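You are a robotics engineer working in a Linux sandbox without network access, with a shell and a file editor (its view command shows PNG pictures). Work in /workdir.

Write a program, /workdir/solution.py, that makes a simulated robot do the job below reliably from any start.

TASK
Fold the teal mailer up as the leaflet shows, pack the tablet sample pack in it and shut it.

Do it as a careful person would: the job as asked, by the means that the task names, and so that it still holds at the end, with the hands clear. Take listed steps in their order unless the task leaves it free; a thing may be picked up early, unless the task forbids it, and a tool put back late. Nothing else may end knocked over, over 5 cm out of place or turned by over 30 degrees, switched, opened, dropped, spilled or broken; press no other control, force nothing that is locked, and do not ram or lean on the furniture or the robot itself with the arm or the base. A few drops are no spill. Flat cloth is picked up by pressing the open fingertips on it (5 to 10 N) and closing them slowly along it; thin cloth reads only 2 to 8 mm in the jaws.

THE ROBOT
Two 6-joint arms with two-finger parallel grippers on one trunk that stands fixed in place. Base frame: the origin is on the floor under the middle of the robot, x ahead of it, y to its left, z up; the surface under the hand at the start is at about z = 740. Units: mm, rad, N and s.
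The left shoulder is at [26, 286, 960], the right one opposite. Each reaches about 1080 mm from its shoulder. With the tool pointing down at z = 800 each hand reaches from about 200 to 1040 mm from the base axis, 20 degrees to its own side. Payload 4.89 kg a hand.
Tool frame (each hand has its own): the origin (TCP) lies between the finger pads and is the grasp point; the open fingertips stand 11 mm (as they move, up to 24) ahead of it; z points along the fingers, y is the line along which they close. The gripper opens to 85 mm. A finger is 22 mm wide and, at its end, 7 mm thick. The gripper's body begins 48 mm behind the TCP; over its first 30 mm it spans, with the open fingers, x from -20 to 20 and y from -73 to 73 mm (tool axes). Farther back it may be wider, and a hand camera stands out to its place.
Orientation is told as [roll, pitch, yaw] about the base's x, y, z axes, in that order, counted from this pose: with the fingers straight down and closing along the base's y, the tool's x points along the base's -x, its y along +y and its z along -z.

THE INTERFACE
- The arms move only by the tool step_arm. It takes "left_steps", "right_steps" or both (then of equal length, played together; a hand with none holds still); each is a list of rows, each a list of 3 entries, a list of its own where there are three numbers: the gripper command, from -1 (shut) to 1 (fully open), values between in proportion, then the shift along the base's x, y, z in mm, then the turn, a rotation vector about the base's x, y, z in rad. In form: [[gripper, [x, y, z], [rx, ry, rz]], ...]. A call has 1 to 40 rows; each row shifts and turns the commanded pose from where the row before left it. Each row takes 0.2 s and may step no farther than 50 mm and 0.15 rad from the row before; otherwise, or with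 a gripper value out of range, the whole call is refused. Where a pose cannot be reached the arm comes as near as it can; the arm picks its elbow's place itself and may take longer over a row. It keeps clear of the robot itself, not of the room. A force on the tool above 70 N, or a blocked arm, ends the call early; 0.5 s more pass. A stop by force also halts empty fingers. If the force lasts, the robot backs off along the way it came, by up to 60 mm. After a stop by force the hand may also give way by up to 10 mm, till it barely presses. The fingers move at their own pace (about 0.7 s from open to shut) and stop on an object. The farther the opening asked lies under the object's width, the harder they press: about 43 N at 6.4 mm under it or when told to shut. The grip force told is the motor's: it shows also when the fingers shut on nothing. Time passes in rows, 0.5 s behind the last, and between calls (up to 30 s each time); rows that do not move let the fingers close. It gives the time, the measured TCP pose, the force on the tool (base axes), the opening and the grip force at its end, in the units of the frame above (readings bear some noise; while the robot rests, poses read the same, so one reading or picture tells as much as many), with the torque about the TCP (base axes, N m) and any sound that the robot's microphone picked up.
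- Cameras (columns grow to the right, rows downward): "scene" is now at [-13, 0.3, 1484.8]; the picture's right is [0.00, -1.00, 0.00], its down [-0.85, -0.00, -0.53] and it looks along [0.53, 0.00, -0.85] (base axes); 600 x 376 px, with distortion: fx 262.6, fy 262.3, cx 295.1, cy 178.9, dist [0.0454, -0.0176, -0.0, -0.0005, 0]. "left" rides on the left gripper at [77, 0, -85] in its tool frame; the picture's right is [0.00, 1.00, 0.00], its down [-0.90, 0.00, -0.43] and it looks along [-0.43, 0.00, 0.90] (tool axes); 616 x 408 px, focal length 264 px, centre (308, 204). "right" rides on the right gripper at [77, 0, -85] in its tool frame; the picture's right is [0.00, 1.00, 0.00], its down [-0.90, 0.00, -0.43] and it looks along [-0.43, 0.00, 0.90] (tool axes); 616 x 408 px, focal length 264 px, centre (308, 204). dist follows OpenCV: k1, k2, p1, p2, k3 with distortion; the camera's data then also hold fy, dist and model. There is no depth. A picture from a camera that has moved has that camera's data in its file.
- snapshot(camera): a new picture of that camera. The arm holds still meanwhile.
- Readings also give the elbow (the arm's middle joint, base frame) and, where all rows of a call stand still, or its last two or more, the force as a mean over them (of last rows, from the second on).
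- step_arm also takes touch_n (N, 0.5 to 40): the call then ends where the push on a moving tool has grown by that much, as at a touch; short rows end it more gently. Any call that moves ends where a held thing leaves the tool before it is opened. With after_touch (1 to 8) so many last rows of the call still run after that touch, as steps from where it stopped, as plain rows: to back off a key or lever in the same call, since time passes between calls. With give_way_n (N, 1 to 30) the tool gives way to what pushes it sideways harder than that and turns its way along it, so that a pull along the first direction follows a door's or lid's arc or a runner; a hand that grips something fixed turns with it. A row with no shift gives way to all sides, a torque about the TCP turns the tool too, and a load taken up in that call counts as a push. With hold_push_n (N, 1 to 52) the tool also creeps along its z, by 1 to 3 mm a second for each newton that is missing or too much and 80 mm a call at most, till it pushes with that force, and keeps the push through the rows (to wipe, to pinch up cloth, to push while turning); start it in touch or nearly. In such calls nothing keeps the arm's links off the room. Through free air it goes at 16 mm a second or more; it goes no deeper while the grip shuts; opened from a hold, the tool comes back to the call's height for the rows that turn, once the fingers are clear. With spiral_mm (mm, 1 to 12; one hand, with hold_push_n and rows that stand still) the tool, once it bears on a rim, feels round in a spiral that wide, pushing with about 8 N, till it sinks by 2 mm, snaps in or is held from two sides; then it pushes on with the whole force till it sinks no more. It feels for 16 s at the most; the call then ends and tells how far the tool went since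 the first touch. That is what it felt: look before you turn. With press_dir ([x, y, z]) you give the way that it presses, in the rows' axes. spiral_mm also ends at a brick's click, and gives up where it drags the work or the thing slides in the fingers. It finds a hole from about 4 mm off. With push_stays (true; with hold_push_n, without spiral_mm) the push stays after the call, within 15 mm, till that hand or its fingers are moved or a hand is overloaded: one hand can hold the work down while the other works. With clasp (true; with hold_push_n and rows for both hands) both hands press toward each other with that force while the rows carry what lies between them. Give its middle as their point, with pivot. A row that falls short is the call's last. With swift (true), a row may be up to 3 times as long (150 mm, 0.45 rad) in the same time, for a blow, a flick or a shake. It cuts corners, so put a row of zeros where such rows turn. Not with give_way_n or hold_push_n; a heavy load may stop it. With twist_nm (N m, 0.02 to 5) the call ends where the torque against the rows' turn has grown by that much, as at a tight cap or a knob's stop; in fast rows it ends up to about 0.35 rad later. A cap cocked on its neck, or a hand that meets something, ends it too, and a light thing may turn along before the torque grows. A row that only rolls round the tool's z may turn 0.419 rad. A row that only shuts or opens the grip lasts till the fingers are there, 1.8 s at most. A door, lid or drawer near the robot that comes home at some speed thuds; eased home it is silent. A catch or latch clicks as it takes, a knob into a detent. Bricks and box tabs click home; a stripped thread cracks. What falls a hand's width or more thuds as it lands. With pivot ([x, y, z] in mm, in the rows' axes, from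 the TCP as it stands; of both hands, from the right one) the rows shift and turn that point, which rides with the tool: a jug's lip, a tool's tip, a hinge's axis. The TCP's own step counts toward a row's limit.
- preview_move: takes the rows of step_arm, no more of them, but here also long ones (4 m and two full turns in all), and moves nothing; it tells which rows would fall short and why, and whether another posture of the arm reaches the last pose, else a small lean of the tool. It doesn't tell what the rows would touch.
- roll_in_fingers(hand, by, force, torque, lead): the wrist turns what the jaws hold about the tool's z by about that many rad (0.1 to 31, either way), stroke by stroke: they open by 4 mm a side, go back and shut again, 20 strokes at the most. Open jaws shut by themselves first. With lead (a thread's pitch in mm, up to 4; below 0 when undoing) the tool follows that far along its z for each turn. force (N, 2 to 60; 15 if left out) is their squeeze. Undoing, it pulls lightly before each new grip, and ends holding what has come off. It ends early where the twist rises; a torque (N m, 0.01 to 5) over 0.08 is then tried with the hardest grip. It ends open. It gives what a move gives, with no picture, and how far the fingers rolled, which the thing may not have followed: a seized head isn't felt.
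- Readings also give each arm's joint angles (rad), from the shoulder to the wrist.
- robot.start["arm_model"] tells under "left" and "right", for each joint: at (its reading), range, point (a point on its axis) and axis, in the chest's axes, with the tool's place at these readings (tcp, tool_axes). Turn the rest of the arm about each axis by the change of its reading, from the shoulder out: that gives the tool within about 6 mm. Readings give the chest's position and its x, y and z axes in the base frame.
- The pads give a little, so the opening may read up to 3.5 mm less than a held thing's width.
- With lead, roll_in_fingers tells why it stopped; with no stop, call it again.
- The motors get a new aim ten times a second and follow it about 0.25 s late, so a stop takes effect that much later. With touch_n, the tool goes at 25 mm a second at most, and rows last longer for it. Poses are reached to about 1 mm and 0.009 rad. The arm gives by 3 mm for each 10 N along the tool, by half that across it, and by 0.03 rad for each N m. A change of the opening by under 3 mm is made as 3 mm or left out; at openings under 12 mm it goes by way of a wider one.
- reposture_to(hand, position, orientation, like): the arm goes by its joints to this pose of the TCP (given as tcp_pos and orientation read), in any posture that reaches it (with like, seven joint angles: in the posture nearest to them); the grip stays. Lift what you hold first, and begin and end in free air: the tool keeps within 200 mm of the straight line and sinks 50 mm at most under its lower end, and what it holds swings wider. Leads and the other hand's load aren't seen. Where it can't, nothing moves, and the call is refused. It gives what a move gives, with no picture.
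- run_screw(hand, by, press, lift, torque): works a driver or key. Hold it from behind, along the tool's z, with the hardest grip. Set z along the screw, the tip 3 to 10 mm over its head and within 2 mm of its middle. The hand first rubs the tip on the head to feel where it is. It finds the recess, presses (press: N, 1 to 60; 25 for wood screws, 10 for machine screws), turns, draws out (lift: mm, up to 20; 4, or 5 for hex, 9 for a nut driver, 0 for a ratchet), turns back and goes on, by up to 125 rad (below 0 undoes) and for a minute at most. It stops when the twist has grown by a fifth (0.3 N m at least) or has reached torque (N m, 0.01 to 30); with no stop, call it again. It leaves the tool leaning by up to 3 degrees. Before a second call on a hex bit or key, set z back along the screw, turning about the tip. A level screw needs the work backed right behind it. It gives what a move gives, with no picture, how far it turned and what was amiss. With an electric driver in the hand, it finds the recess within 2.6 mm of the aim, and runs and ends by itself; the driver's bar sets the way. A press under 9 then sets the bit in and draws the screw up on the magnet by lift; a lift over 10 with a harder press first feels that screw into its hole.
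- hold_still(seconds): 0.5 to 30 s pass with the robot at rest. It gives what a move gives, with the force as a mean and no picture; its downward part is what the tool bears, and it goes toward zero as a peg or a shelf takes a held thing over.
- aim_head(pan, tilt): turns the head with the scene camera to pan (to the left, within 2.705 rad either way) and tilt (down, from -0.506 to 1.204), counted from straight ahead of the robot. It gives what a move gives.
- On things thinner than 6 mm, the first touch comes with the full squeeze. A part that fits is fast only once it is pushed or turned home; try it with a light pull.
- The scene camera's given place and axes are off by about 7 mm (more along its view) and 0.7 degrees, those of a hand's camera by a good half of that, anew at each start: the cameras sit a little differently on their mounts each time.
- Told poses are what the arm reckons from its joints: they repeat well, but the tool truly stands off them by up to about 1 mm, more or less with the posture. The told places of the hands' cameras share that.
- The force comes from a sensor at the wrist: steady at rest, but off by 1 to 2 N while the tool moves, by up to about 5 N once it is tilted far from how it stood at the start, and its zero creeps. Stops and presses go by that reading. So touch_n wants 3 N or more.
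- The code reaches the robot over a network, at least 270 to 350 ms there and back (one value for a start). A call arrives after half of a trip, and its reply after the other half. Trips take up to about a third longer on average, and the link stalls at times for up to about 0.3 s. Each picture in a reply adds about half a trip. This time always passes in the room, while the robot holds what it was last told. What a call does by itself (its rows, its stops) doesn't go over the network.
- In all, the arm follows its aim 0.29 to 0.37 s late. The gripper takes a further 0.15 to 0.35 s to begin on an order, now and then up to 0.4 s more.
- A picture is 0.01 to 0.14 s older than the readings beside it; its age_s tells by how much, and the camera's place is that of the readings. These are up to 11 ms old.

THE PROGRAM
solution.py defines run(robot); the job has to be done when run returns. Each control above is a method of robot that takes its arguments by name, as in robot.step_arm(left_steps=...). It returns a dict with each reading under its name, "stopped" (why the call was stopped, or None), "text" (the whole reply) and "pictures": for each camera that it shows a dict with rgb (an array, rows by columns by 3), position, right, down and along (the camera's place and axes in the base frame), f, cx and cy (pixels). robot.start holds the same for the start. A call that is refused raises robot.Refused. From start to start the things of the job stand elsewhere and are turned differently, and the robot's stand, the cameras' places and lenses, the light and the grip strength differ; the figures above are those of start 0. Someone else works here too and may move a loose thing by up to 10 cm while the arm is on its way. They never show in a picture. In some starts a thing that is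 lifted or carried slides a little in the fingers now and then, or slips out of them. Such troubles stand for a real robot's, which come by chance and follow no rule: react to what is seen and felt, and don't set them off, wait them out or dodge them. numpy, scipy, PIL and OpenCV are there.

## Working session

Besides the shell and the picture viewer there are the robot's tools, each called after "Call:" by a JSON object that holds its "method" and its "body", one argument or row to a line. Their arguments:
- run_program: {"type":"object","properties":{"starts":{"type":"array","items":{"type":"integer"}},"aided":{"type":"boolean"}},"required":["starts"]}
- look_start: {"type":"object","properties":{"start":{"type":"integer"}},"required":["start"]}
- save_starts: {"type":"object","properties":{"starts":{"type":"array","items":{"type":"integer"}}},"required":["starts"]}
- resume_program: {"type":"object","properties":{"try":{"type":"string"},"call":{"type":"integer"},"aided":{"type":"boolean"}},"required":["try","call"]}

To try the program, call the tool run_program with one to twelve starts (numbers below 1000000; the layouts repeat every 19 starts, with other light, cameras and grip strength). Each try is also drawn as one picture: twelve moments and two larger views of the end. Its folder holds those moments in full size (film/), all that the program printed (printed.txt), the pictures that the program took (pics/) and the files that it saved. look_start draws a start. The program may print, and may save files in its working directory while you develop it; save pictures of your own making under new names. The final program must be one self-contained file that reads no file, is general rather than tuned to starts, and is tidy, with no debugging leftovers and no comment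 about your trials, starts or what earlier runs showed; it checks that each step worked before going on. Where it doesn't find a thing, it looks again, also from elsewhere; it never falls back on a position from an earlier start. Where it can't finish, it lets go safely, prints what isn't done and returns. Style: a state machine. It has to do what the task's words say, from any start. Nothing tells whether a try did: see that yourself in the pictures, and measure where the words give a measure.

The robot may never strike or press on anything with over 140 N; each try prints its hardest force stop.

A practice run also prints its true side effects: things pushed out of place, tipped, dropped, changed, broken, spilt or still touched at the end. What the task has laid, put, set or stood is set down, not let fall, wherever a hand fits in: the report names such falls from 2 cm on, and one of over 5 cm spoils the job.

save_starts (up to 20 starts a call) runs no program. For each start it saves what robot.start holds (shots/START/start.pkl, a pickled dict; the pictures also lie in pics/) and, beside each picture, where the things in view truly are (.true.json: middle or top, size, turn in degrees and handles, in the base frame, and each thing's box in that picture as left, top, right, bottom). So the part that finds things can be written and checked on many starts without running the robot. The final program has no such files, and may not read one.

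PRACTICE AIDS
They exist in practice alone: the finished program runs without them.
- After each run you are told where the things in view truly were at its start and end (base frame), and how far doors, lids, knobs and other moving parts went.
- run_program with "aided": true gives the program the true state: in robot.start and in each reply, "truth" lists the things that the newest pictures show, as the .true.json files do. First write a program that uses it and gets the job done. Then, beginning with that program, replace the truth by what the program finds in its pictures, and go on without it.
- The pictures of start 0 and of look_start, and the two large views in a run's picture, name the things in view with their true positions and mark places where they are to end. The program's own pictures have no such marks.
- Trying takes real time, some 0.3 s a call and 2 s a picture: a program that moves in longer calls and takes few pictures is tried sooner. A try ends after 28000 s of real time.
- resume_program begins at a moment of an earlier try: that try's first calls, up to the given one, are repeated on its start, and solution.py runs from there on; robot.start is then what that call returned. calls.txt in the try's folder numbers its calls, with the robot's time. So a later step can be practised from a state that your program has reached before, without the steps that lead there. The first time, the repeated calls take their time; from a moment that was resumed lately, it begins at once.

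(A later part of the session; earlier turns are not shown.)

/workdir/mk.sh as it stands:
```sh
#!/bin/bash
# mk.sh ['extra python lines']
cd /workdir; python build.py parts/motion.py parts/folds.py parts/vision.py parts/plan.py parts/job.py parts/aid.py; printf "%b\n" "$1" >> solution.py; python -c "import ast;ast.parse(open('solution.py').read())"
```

```bash
cd /workdir && cat parts/plan.py
```

```text
from vision import *

PLATFORM = 170.0                   # the robot's own stand ends here
MIDDLE = vec(0, 45, 0)             # of the flat blank
BLANK_PARTS = [[(-210, -57), (-141, -111), (141, -111), (210, -57), (210, 57), (141, 109), (-141, 109), (-210, 57)],
               [(-127, 109), (127, 109), (127, 200), (70, 268), (-70, 268), (-127, 200)]]
FRONT_ROOM = [(-100, -180), (100, -180), (100, 0), (-100, 0)]

# What a stage of the work needs, in the mailer's frame: the outline of all that moves, that of what moves as low as
# the pack, the points that must lie on the table, and where the left and the right wrist go.
Needs = namedtuple("Needs", "room low feet left right")
BACK_NEEDS = Needs(room=[(-306, -21), (-153, -102), (66, -115), (207, -51), (290, 100), (290, 220), (231, 292), (165, 315),
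                         (-12, 320), (-75, 264), (-306, 21)],
                   low=[(-213, -51), (-51, -81), (207, -51), (198, 255), (-75, 264), (-132, 201), (-213, 51)],
                   feet=[(-205, -55), (-205, 55), (130, -55), (130, 60), (0, 220)],
                   left=[(-36, -56), (-230, 0), (-115, -70)], right=[(0, 375), (280, 220), (290, 5), (-20, 90)])
SIDE_NEEDS = Needs(room=[(-405, 0), (-363, -90), (-243, -195), (243, -195), (363, -90), (405, 0), (369, 33), (252, 129),
                         (-180, 156), (-366, 156)],
                   low=[(-339, -12), (-243, -102), (243, -102), (339, 0), (228, 111), (-294, 123), (-339, 12)],
                   feet=[(-130, -55), (-130, 55), (130, -55), (130, 55)],
                   left=[(-310, -70), (-380, 130), (-36, -56), (0, 200)], right=[(310, -70), (380, 130), (36, -56)])
FRONT_NEEDS = Needs(room=BLANK_PARTS[0][:5] + BLANK_PARTS[1][2:] + BLANK_PARTS[0][-1:], low=FRONT_ROOM,
                    feet=[(-70, -125), (70, -125), (70, 55), (-70, 55)], left=[(0, 164)], right=[(0, -195)])
Place = namedtuple("Place", "frame needs score")


def mirrored(needs):
    room, low, feet, left, right = ([(-u, v) for u, v in points] for points in needs)
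    return Needs(room, low, feet, right, left)


def front_hand(box):
    """The hand that raises the front wall."""
    return "right" if box.axes[1, 1] > 0 else "left"


def border(corners, spacing=15):
    """Points all along a polygon that lies on the table."""
    corners = [(*corner, 0) for corner in corners]
    return np.array(between(corners + corners[:1], spacing))


def depth(mask):
    """The distance from each cell to the edge of a mask; negative outside it."""
    inside, outside = (cv2.distanceTransform(m.astype(np.uint8), cv2.DIST_L2, 5) for m in (mask, ~mask))
    return CELL * (inside - outside)


def disc(radius):
    return cv2.getStructuringElement(cv2.MORPH_ELLIPSE, (2 * int(radius / CELL) + 1,) * 2)


def lookup(field, points):
    cells = np.clip(np.round(on_grid(points)).astype(int), 0, np.array(field.shape[::-1]) - 1)
    return field[cells[..., 1], cells[..., 0]]


def least(field, points, yaw):
    """For each cell, the least of a field over these points of a frame that stands on the cell."""
    cells = np.round((points @ turn(Z, yaw).T)[:, :2] / CELL).astype(int)
    half = np.abs(cells).max()
    kernel = np.zeros((2 * half + 1,) * 2, np.uint8)
    kernel[cells[:, 1] + half, cells[:, 0] + half] = 1
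    return cv2.erode(field, kernel, borderType=cv2.BORDER_CONSTANT, borderValue=-1000)


def glide(first, last):
    """Frames from one to the other; the blank turns about its middle."""
    keys = [(*first.point(MIDDLE), 4 * first.yaw), (*last.point(MIDDLE), 4 * (first.yaw + wrap(last.yaw - first.yaw)))]
    keys[1] = keys[1][:3] + (keys[1][3] + 1e-6,)
    return [Frame(key[:3] - turn(Z, key[3] / 4) @ MIDDLE, key[3] / 4) for key in between(keys, 20)[1:]]


class Table:
    """A map of the table: support is the distance from its edge, room that from the things on it."""

    def __init__(self, sight, views):
        self.level, self.outline = sight.state[2], sight.model.points[sight.model.cut][::3]
        solids = sight.model.faces(sight.state) + [pack_corners(sight.pack)]
        around = np.linalg.norm(GRID - sight.box.point(MIDDLE)[:2], axis=-1) < 220
        wood, brown = np.zeros((2, *around.shape), bool)
        for view in views:
            above = view.from_above(self.level)
            r, g, b = np.moveaxis(np.log(cv2.GaussianBlur(above, (0, 0), 0.7) + 5), -1, 0)
            tone = np.dstack([r - g, g - b, g])
            tone -= np.median(tone[around & is_wood(above)], 0)
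            even = np.hypot(*np.gradient(cv2.GaussianBlur(tone[..., 2] + tone[..., 0], (0, 0), 1.5))) < 0.03
            wood |= even & ((tone > (-0.06, -0.12, -0.45)) & (tone < (0.09, 0.25, 0.3))).all(-1) & (tone[..., 0] + 0.15 * tone[..., 2] > -0.08)
            brown |= (tone[..., :2].sum(-1) > -0.2) & (np.abs(tone[..., 0] - 0.4 * tone[..., 1]) < 0.14) & (tone[..., 2] > -1.3)
        ours = cv2.dilate(views[0].shadow(solids, self.level), disc(15)) > 0
        _, parts = cv2.connectedComponents(cv2.morphologyEx(wood.astype(np.uint8), cv2.MORPH_OPEN, disc(10)), connectivity=4)
        top = np.isin(parts, parts[(depth(ours) > -30) & (parts > 0)])
        top = painted(top.shape, [np.argwhere(top)[:, ::-1]]) > 0
        self.support = depth(top) + 2 * CELL
        things = ~brown & ~ours & (self.support > 12)
        things = cv2.morphologyEx(things.astype(np.uint8), cv2.MORPH_OPEN, np.ones((3, 3), np.uint8)) > 0
        self.room = depth(~things & (GRID[..., 0] > PLATFORM))
        right, left = (self.work_place(needs, Frame((420, -90, 0), -90)) for needs in (BACK_NEEDS, mirrored(BACK_NEEDS)))
        self.back_hand, self.back = ("left", left) if left.score > right.score + 10 else ("right", right)
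        self.sides = self.work_place(SIDE_NEEDS, Frame(self.back.frame.point((0, 70, 0)), self.back.frame.yaw))

    def best(self, score, yaws):
        """The frame at which score(yaw), a map, is highest, and that score."""
        maps = np.array([score(yaw) for yaw in yaws])
        index, row, column = np.unravel_index(maps.argmax(), maps.shape)
        return Frame((*GRID[row, column], self.level), yaws[index]), maps.max()

    def work_place(self, needs, ideal, yaws=range(-135, -39, 5)):
        """The place nearest to an ideal frame where the mailer has room for a stage and both hands reach it."""
        def lack(values, wanted):
            return np.maximum(wanted - values, 0) ** 2

        def score(yaw):
            cost = lack(least(self.room, border(needs.room), yaw), 32) / 15
            cost += lack(least(self.support, border(needs.feet), yaw), 17) / 40
            for hand, shoulder in SHOULDERS.items():
                for wrist in getattr(needs, hand):
                    reach = np.linalg.norm(GRID + (turn(Z, yaw) @ (*wrist, 0))[:2] - shoulder, axis=-1)
                    cost += (lack(reach, 320) + lack(-reach, -870)) / 20
            return -cost - 0.03 * np.linalg.norm(GRID - ideal.origin[:2], axis=-1) - 0.4 * abs(yaw - ideal.yaw)

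        frame, value = self.best(score, yaws)
        return Place(frame, needs, value)

    def front_place(self, box):
        """Where the flat blank is to lie while its front wall is raised: where it is, unless that is out of reach."""
        needs = FRONT_NEEDS if front_hand(box) == "right" else mirrored(FRONT_NEEDS)
        reaches = [np.linalg.norm(box.point((*getattr(needs, hand)[0], 0))[:2] - SHOULDERS[hand]) for hand in HANDS]
        if min(reaches) > 260 and lookup(self.support, box.point(border(needs.feet))).min() > 0:
            return box
        return self.work_place(needs, box, [box.yaw]).frame

    def route(self, first, last):
        """Frames that slide the blank to an open spot, turn it there and slide it on."""
        def through(spot):
            a, b = (Frame(spot - f.axes @ MIDDLE, f.yaw) for f in (first, last))
            return glide(first, a) + glide(a, b) + glide(b, last)

        def cost(frames):
            room = lookup(self.room, np.array([f.point(self.outline) for f in frames])).min(1)
            support = lookup(self.support, np.array([f.origin for f in frames]))
            return (np.maximum(30 - room, 0) ** 2).sum() + (np.maximum(60 - support, 0) ** 2).sum() + 10 * len(frames)

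        offsets = steps(-105, 105, 15)
        return min((through(last.point(MIDDLE) + vec(x, y, 0)) for x in offsets for y in offsets), key=cost)

    def free_of(self, first, box):
        """The distance from all that the blank and the hands need on their way from the first frame, by box, on."""
        frames = [first] + glide(first, box) + self.route(box, self.back.frame)
        needed = [f.point(border(corners)) for f in frames for corners in BLANK_PARTS]
        needed += [f.point(border(BLANK_PARTS[0])) for f in glide(self.back.frame, self.sides.frame)]
        needed += [box.point(border(FRONT_ROOM))] + [place.frame.point(border(place.needs.low)) for place in (self.back, self.sides)]
        return depth(painted(GRID.shape, map(on_grid, needed)) == 0)

    def pack_margin(self, free, yaw):
        """A map of how much room a pack has to spare, with the hand that grips it."""
        pack = border([(-55, -26), (55, -26), (55, 26), (-55, 26)], 10)
        hand = border([(-90, -30), (-30, -65), (30, -65), (90, -30), (90, 30), (30, 65), (-30, 65), (-90, 30)])
        return np.min([least(free, pack, yaw), least(self.support, 0.6 * pack, yaw), least(self.room, hand, yaw)], 0)

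    def pack_place(self, free, pack):
        """A spot near the pack, left of the work place, where it is out of the way."""
        line = [lookup(self.room, pack.origin[:2] + share * (GRID - pack.origin[:2])) for share in steps(0, 1, 0.05)]
        detour = np.maximum(min(70, line[0].min()) - np.min(line, 0), 0) + 0.04 * np.linalg.norm(GRID - pack.origin[:2], axis=-1)
        detour += np.maximum(330 - np.linalg.norm(GRID - SHOULDERS["left"], axis=-1), 0)
        detour += np.maximum((GRID - self.sides.frame.origin[:2]) @ self.sides.frame.axes[:2, 0] + 180, 0)
        return self.best(lambda yaw: np.minimum(self.pack_margin(free, yaw), 25) - detour, pack.yaw + np.arange(-75, 91, 15))[0]
```

```bash
cd /workdir && cat parts/vision.py
```

```text
from folds import *


CAMERAS = ("scene",) + HANDS
TABLE = 740.0
PACK = vec(110, 52, 28)
CREASE_RADIUS = 4.0
CELL = 5.0
GRID = np.stack(np.meshgrid(np.arange(50, 1200, CELL), np.arange(-800, 700, CELL)), -1)


def mailer_panels():
    """name: (parent, point on the crease, direction away from it, outline), in the flat blank."""
    def both_sides(*half):
        return list(half) + [(-u, v) for u, v in half[::-1]]

    panels = {"base": (None, (0, 0), (0, 0), both_sides((93, -56.5), (93, 56.5))),
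              "front": ("base", (0, -56.5), (0, -1), both_sides((90, -111), (90, -56.5))),
              "back": ("base", (0, 56.5), (0, 1), both_sides((90, 56.5), (90, 111.5))),
              "lid": ("back", (0, 111.5), (0, 1), both_sides((82, 111.5), (82, 221))),
              "tuck": ("lid", (0, 221), (0, 1), both_sides((77, 221), (77, 248), (71, 262), (57, 268)))}
    ear = [(90, 59), (141.5, 59), (141.5, 93.2), (116, 107.2), (90, 108.9)]
    for hand, side in SIDE.items():
        for name, parent, outline in (
                ("front ear", "front", [(u, -v) for u, v in ear]), ("back ear", "back", ear),
                ("wing", "lid", [(82, 113), (98, 120), (113, 135), (127, 160), (127, 197.4), (82, 213.3)]),
                ("outer", "base", [(93, -57), (148, -57), (148, 57), (93, 57)]),
                ("top", hand + " outer", [(148, -53), (155, -53), (155, 53), (148, 53)]),
                ("inner", hand + " top", [(155, -53), (207, -50.4), (207, 50.4), (155, 53)])):
            panels[hand + " " + name] = (parent, (side * outline[0][0], 0), (side, 0), [(side * u, v) for u, v in outline])
    return panels


class Model:
    """The mailer's shape. A state is x, y, z, yaw and then the bend of each crease."""

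    def __init__(self):
        panels = mailer_panels()
        self.names = list(panels)
        self.creases = [(self.names.index(parent), vec(*point, 0), np.cross(vec(*away, 0), Z))
                        for parent, point, away, _ in list(panels.values())[1:]]
        self.outlines, self.borders, samples = [], [], []
        for index, (*_, outline) in enumerate(panels.values()):
            corners = np.array([(*corner, 0) for corner in outline], float)
            corners = corners[::1 if np.cross(corners[1] - corners[0], corners[2] - corners[1])[2] > 0 else -1]
            edges = np.roll(corners, -1, 0) - corners
            normals = np.array([unit(np.cross(edge, Z)) for edge in edges])
            self.outlines.append(corners)
            self.borders.append((normals, (normals * corners).sum(1)))
            for corner, edge, normal in zip(corners, edges, normals):
                count = int(np.linalg.norm(edge) // 6)
                samples += [(index, corner + edge * (k + 0.5) / count, normal) for k in range(count)]
        self.panel, self.points, self.normals = map(np.array, zip(*samples))
        self.cut = ~np.any([self.within(i, self.points + 0.3 * self.normals) for i in range(len(panels))], 0)

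    def slot(self, name):
        """Where a crease stands in a state."""
        return 3 + self.names.index(name)

    def within(self, index, points):
        normals, offsets = self.borders[index]
        return (points @ normals.T < offsets).all(-1)

    def place(self, state):
        """The turn and shift that take each panel from the flat blank to its place."""
        turns, shifts = [turn(Z, state[3])], [state[:3] + HALF * Z]
        for (parent, point, axis), bend in zip(self.creases, state[4:]):
            turns.append(turns[parent] @ turn(axis, bend))
            shifts.append(shifts[parent] + (turns[parent] - turns[-1]) @ point)
        return np.array(turns), np.array(shifts)

    def edge_points(self, state):
        turns, shifts = self.place(state)
        return np.einsum("nij,nj->ni", turns[self.panel], self.points) + shifts[self.panel]

    def faces(self, state):
        return [corners @ t.T + s for corners, t, s in zip(self.outlines, *self.place(state))]

    def first_hit(self, state, eye, points):
        """How far, as a share of the way from the eye to each point, the sight line first meets another panel."""
        nearest = np.full(len(points), np.inf)
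        for index, (t, s) in enumerate(zip(*self.place(state))):
            start, way = (eye - s) @ t, (points - eye) @ t
            share = -start[2] / np.where(np.abs(way[:, 2]) < 1e-6, 1e-6, way[:, 2])
            hit = self.within(index, start + share[:, None] * way) & (share > 0) & (self.panel != index)
            nearest[hit] = np.minimum(nearest, share)[hit]
        return nearest


def is_teal(rgb):
    r, g, b = np.moveaxis(rgb, -1, 0)
    return (g - r > 0.3 * g + 6) & (np.abs(b - g) < 0.45 * (g - r) + 4)


def is_wood(rgb):
    r, g, b = np.moveaxis(rgb, -1, 0)
    return (r - b > 0.26 * r + 3) & (r > g) & (g > b) & (r > 75)


def is_blue(rgb):
    r, g, b = np.moveaxis(rgb, -1, 0)
    return (b - r > 0.15 * b + 5) & (b - g > 0.1 * b + 3) & (b - g > 0.8 * (g - r))


def mailer_evidence(rgb):
    """1 where the mailer is, -1 where it is not, and less where a hand or an arm may hide it."""
    return np.select([is_teal(rgb), is_wood(rgb), rgb.min(-1) > 150], [1.0, -1.0, -0.3]).astype(np.float32)


def pack_evidence(rgb):
    return np.select([is_blue(rgb), is_wood(rgb) | is_teal(rgb), rgb.max(-1) > 70], [1.0, -1.0, 0.8]).astype(np.float32)


def painted(shape, polygons):
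    """A mask of the convex hulls of these sets of pixels."""
    mask = np.zeros(shape[:2], np.uint8)
    for corners in polygons:
        cv2.fillConvexPoly(mask, cv2.convexHull(np.round(corners * 16).astype(np.int32)), 1, shift=4)
    return mask


def on_grid(points):
    return (points[..., :2] - GRID[0, 0]) / CELL


def pack_corners(pack):
    return pack.point([(u, v, z) for u in (-0.5, 0.5) for v in (-0.5, 0.5) for z in (0, 1)] * PACK)


def alike(pack, other):
    """The same pack's frame, end for end if that brings it nearer to the other's yaw."""
    return Frame(pack.origin, other.yaw + wrap(2 * (pack.yaw - other.yaw)) / 2)


class View:
    """One picture. mount is the correction of its camera: a shift and a turn (degrees) in its own axes."""

    def __init__(self, camera, picture, mount):
        self.camera, self.mount, self.rgb = camera, mount, np.asarray(picture["rgb"], np.float32)
        self.told = vec(*picture["position"]), np.array([picture[k] for k in ("right", "down", "along")], float).T
        self.focal, self.centre = vec(picture["f"], picture.get("fy", picture["f"])), vec(picture["cx"], picture["cy"])
        self.distortion = picture.get("dist", [0.0] * 5)
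        u, _, vt = np.linalg.svd(self.told[1])
        self.told = self.told[0], u @ vt

    @property
    def eye(self):
        return self.told[0] + self.told[1] @ self.mount[:3]

    def project(self, points):
        seen = (points - self.eye) @ self.told[1] @ turn(self.mount[3:], 1)
        x, y = np.moveaxis(seen[..., :2] / np.maximum(seen[..., 2:], 20), -1, 0).clip(-2, 2)
        (k1, k2, p1, p2, k3), r = self.distortion, x * x + y * y
        gain = 1 + np.polyval([k3, k2, k1, 0], np.minimum(r, 2))
        return self.centre + self.focal * np.stack([x * gain + 2 * p1 * x * y + p2 * (r + 2 * x * x),
                                                    y * gain + 2 * p2 * x * y + p1 * (r + 2 * y * y)], -1)

    def colours(self, pixels):
        return cv2.remap(self.rgb, pixels.astype(np.float32), None, cv2.INTER_LINEAR)

    def from_above(self, level):
        """The picture laid on the grid at this height; black where it shows nothing."""
        return self.colours(self.project(np.dstack([GRID, np.full(GRID.shape[:2], level)])))

    def shadow(self, solids, level):
        """The cells at this height that these convex solids hide."""
        eye = self.eye
        return painted(GRID.shape, [on_grid(eye + (s - eye) * (level - eye[2]) / (s[:, 2:] - eye[2])) for s in solids])


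Edges = namedtuple("Edges", "index normal target found missing")


def match_edges(model, state, view, reach):
    """Looks, up to reach mm from each edge that the view should show, for where the teal ends."""
    turns = model.place(state)[0][model.panel]
    points, outward, face = model.edge_points(state), np.einsum("nij,nj->ni", turns, model.normals), turns[:, :, 2]
    sight = points - view.eye
    sight /= np.linalg.norm(sight, axis=1)[:, None]
    across = np.cross(np.cross(face, outward), sight)
    across *= np.sign((across * outward).sum(1))[:, None] / np.linalg.norm(across, axis=1)[:, None]
    pixels = view.project(points)
    normal = (view.project(points + np.cross(face, outward)) - pixels) @ [[0, 1], [-1, 0]]
    normal /= np.linalg.norm(normal, axis=1)[:, None] + 1e-9
    scale = ((view.project(points + across) - pixels) * normal).sum(1)
    normal, scale = normal * np.sign(scale)[:, None], np.abs(scale)
    facing = (face * sight).sum(1)
    rise, run = (face * across).sum(1), (outward * across).sum(1)
    offset = np.where(model.cut, -HALF * np.sign(facing) * rise, HALF - CREASE_RADIUS * (np.abs(rise) + run - 1))
    backed = np.isfinite([model.first_hit(state, view.eye, points + beyond * across) for beyond in (1, 4)]).any(0)
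    shown = (model.first_hit(state, view.eye, points) > 0.995) & (np.abs(facing) > 0.15)
    shown &= ((pixels > 4) & (pixels < vec(*view.rgb.shape[1::-1]) - 5)).all(1)
    shown &= ~backed | model.cut & (-2 * offset * scale > 1.3)
    index = np.flatnonzero(shown)
    if not len(index):
        return Edges(index, normal[index], pixels[index], np.zeros(0, bool), np.zeros(0, bool))

    window = np.maximum(reach * scale[index], 2.0)[:, None]
    along = np.arange(-np.ceil(window.max()) - 4, np.ceil(window.max()) + 4.1, 0.5)
    start = pixels[index] + normal[index] * (offset * scale)[index, None]
    colours = view.colours(start[:, None] + along[:, None] * normal[index, None])
    tint = colours[..., 1] - colours[..., 0]
    drop = np.roll(tint, 2, 1) - np.roll(tint, -2, 1)
    beyond = np.roll(colours, -8, 1)
    peak = (drop >= np.roll(drop, 1, 1)) & (drop > np.roll(drop, -1, 1)) & (drop > 12) & (np.abs(along) <= window)
    peak &= is_teal(np.roll(colours, 5, 1)) & ~is_teal(np.roll(colours, -3, 1))
    peak &= np.where(backed[index, None], is_teal(np.roll(colours, -14, 1)) | is_teal(beyond), beyond[..., 0] > 70)
    best = np.argmax(peak * np.minimum(drop, 60) / (1 + (along / window) ** 2), 1)
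    rows = np.arange(len(index))
    low, mid, high = (drop[rows, (best + k) % len(along)] for k in (-1, 0, 1))
    shift = along[best] + 0.25 * (high - low) / np.maximum(2 * mid - low - high, 1e-3)
    found = peak[rows, best]
    middle = colours[:, len(along) // 2]
    return Edges(index, normal[index], pixels[index] + normal[index] * shift[:, None], found,
                 ~found & (is_teal(middle) | is_wood(middle)))


def fit(model, views, state, spread, mounts, mount_weight, reaches=(16, 12, 8, 5, 3, 2, 2)):
    """The state and camera mounts that lay the model's edges on the pictures' edges, and how firm they are."""
    def residuals(values):
        mounts.flat = values[len(state):]
        points = model.edge_points(values[:len(state)])
        return np.concatenate([((view.project(points[e.index]) - e.target) * e.normal).sum(1)[e.found]
                               for view, e in zip(views, edges)])

    first = np.append(state, mounts)
    values, prior = first.copy(), block_diag(np.diag(spread ** -2.0), mount_weight)
    for reach in reaches:
        edges = [match_edges(model, values[:len(state)], view, reach) for view in views]
        for _ in range(3):
            error = residuals(values)
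            slopes = np.column_stack([(residuals(values + 0.01 * e) - error) / 0.01 for e in np.eye(len(values))])
            weight = 1 / (1 + (error / (0.25 * reach)) ** 2) / (0.5 * reach) ** 2
            firmness = slopes.T @ (slopes * weight[:, None]) + prior
            values -= np.linalg.solve(firmness, slopes.T @ (weight * error) + prior @ (values - first))
        residuals(values)
    return values[:len(state)], np.linalg.inv(firmness)


class Sight:
    """Keeps what the cameras have told: the mailer's state, the pack's place and their own mounts."""

    MOUNT_SPREAD = vec(7, 7, 10, 0.7, 0.7, 0.7, *[4, 4, 4, 0.4, 0.4, 0.4] * 2)

    def __init__(self, robot):
        self.robot, self.model, self.pack = robot, Model(), None
        self.views, self.fixed, self.doubts = [], [], []
        self.mounts, self.mount_weight = np.zeros((len(CAMERAS), 6)), np.diag(self.MOUNT_SPREAD ** -2)
        self.state = vec(*GRID.mean((0, 1)), TABLE, 0, *[0] * len(self.model.creases))

    @property
    def box(self):
        return Frame(self.state[:3], self.state[3])

    @box.setter
    def box(self, frame):
        self.state[:4] = *frame.origin, frame.yaw

    def bend(self, name):
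        return self.state[self.model.slot(name)]

    def expect(self, bends):
        for name, bend in bends.items():
            self.state[self.model.slot(name)] = bend

    def fix(self, bends):
        """Notes bends that cannot change any more."""
        self.expect(bends)
        self.fixed += map(self.model.slot, bends)

    def doubt(self, names, options):
        """Notes creases that are about to be bent; the next look picks their bends from these options."""
        self.doubts.append((names, options))

    def snap(self, cameras=CAMERAS):
        self.views = [View(camera, self.robot.snapshot(camera=camera)["pictures"][camera], self.mounts[CAMERAS.index(camera)])
                      for camera in cameras]
        return self.views

    def search(self, view, distance, degrees):
        """The state in which the mailer, shifted and turned up to so much, best covers the teal in a view."""
        level, (column, row) = self.state[2], np.round(on_grid(self.state)).astype(int)
        evidence, best = mailer_evidence(view.from_above(level)), (-np.inf, None)
        shifts = GRID - GRID[row, column]
        for yaw in steps(-degrees, degrees, 4):
            state = self.state + np.eye(len(self.state))[3] * yaw
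            shadow = view.shadow(self.model.faces(state), level).astype(np.float32)
            score = cv2.filter2D(evidence, -1, shadow, anchor=(int(column), int(row)), borderType=cv2.BORDER_CONSTANT)
            score[np.linalg.norm(shifts, axis=-1) > distance] = -np.inf
            state[:2] += shifts.reshape(-1, 2)[score.argmax()]
            best = max(best, (score.max(), state), key=lambda found: found[0])
        return best[1]

    def support(self, views, state, reach=2.5):
        """How many of the edge points that should show are there, and how many are not."""
        edges = [match_edges(self.model, state, view, reach) for view in views]
        return sum(e.found.sum() for e in edges), sum(e.missing.sum() for e in edges)

    def choose(self, views, state, names, options):
        """The state with those bends of the named creases, out of the options, that agree best with the views."""
        def agreement(trial):
            faces, (found, missing) = self.model.faces(trial), self.support(views, trial, 4)
            covered = sum((e * painted(e.shape, map(view.project, faces))).sum() for view, e in zip(views, evidence))
            return covered / 40 + found - missing

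        evidence, trials = [mailer_evidence(view.rgb) for view in views], np.tile(state, (len(options), 1))
        trials[:, [self.model.slot(name) for name in names]] = np.reshape(options, (len(options), -1))
        return max(trials, key=agreement)

    def refined(self, views, state):
        for names, options in self.doubts:
            state = self.choose(views, state, names, options)
        spread = np.append(vec(10, 10, 0.01, 4), np.where(np.abs(state[4:]) < 2, 0.7, 5.0))
        spread[self.fixed] = 0.3
        spread[[self.model.slot(name) for names, _ in self.doubts for name in names]] = 8
        mounts = self.mounts.copy()
        state, _ = fit(self.model, views, state, spread, self.mounts, self.mount_weight)
        found, missing = self.support(views, state)
        self.mounts[:] = mounts
        return state, found, missing

    def look(self):
        """Finds the mailer anew: where it was, else near by, else anywhere."""
        views = self.snap()
        results = [self.refined(views, self.state)]
        for share, distance, degrees in ((0.15, 150, 48), (0.4, 900, 180)):
            state, found, missing = max(results, key=lambda result: result[1] - result[2])
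            if missing > share * found or found < 60:
                results.append(self.refined(views, self.search(views[0], distance, degrees)))
        state, found, missing = max(results, key=lambda result: result[1] - result[2])
        self.note(state, found, missing, len(results))
        if missing > 0.4 * found or found < 60:
            raise Trouble("the mailer does not show as expected")
        self.state, self.doubts = state, []

    def note(self, *a):
        pass

    def calibrate(self, views):
        """Finds the flat blank, and with it how the cameras truly sit."""
        self.mounts[:] = 0
        spread = np.append(vec(20, 20, 0.01, 5), np.full(len(self.model.creases), 0.01))
        state, doubt = fit(self.model, views, self.search(views[0], 900, 180), spread, self.mounts,
                           np.diag(self.MOUNT_SPREAD ** -2), (24, 20, 16, 12, 8, 5, 3, 2, 2))
        for view in views:
            found, missing = self.support([view], state)
            self.note(state, found, missing, view.camera)
            if missing > 0.25 * found or found < 50:
                raise Trouble("the views of the flat blank do not agree")
        self.state, self.mount_weight = state, np.linalg.inv(doubt[len(state):, len(state):])

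    def find_pack(self, view, level, near=None):
        """The pack's frame, lying at this height, or None. near: a point within 200 mm of it."""
        def cover(place):
            mask = painted(evidence.shape, [view.project(pack_corners(Frame((*place[:2], level), place[2])))])
            return mask, (evidence * mask).sum()

        evidence, best = pack_evidence(view.rgb), (0.0, None)
        blue = cv2.dilate(is_blue(view.from_above(level + PACK[2] / 2)).astype(np.uint8), np.ones((3, 3), np.uint8))
        _, _, stats, middles = cv2.connectedComponentsWithStats(blue)
        areas = stats[:, cv2.CC_STAT_AREA] * CELL ** 2
        for middle in GRID[0, 0] + CELL * middles[(areas > 1500) & (areas < 16000)]:
            if near is not None and np.linalg.norm(middle - near[:2]) > 200:
                continue
            place = max((vec(*middle, yaw) for yaw in range(0, 180, 15)), key=lambda p: cover(p)[1])
            for stride in [8] * 5 + [4, 4, 4, 2, 2, 2, 1, 1, 1, 0.5, 0.5]:
                place = max([place] + [place + stride * sign * e for e in np.eye(3) for sign in (-1, 1)], key=lambda p: cover(p)[1])
            mask, _ = cover(place)
            if mask.sum() > 100:
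                rim = cv2.dilate(mask, np.ones((9, 9), np.uint8)) > cv2.dilate(mask, np.ones((3, 3), np.uint8))
                score = evidence[mask > 0].mean() - evidence[rim].mean()
                best = max(best, (score, Frame((*place[:2], level), place[2])), key=lambda found: found[0])
        self.score = best[0]
        return best[1] if best[0] > 1.1 else None

    def locate_pack(self):
        """Renews the pack's place from the last pictures, if they show it; those from the hands count first."""
        for near in (self.pack and self.pack.origin, None):
            for view in self.views[::-1]:
                pack = self.find_pack(view, self.state[2], near)
                if pack:
                    self.pack = pack
                    return True
        return False
```

```bash
cd /workdir && ./mk.sh "Dev.LIMIT=900" && cat tmp/show.sh && cat build.py && wc -l solution.py
```

```text
#!/bin/bash
# show.sh run start from to [width]
sed -n "/${3:-.}/,/${4:-ZZZ}/p" /workdir/runs/$1_start$2/log.txt | sed -E 's/,? ?"(left|right) joints allow[^]]*\]//g; s/,? ?"(left|right) joints allow.*//' | grep -v '{}$' | sed -E "s/  +/ /g; s/\[ /[/g; s/'//g; s/; the commanded pose is now the measured one//" | cut -c1-${5:-170}
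import sys,re
out=[]
for f in sys.argv[1:]:
    s=open(f).read()
    s=re.sub(r'^from (motion|folds|vision|model|aid|job|plan) import \*\n','',s,flags=re.M)
    out.append(s.strip('\n'))
open('/workdir/solution.py','w').write('\n\n\n'.join(out)+'\n')
1678 solution.py
```

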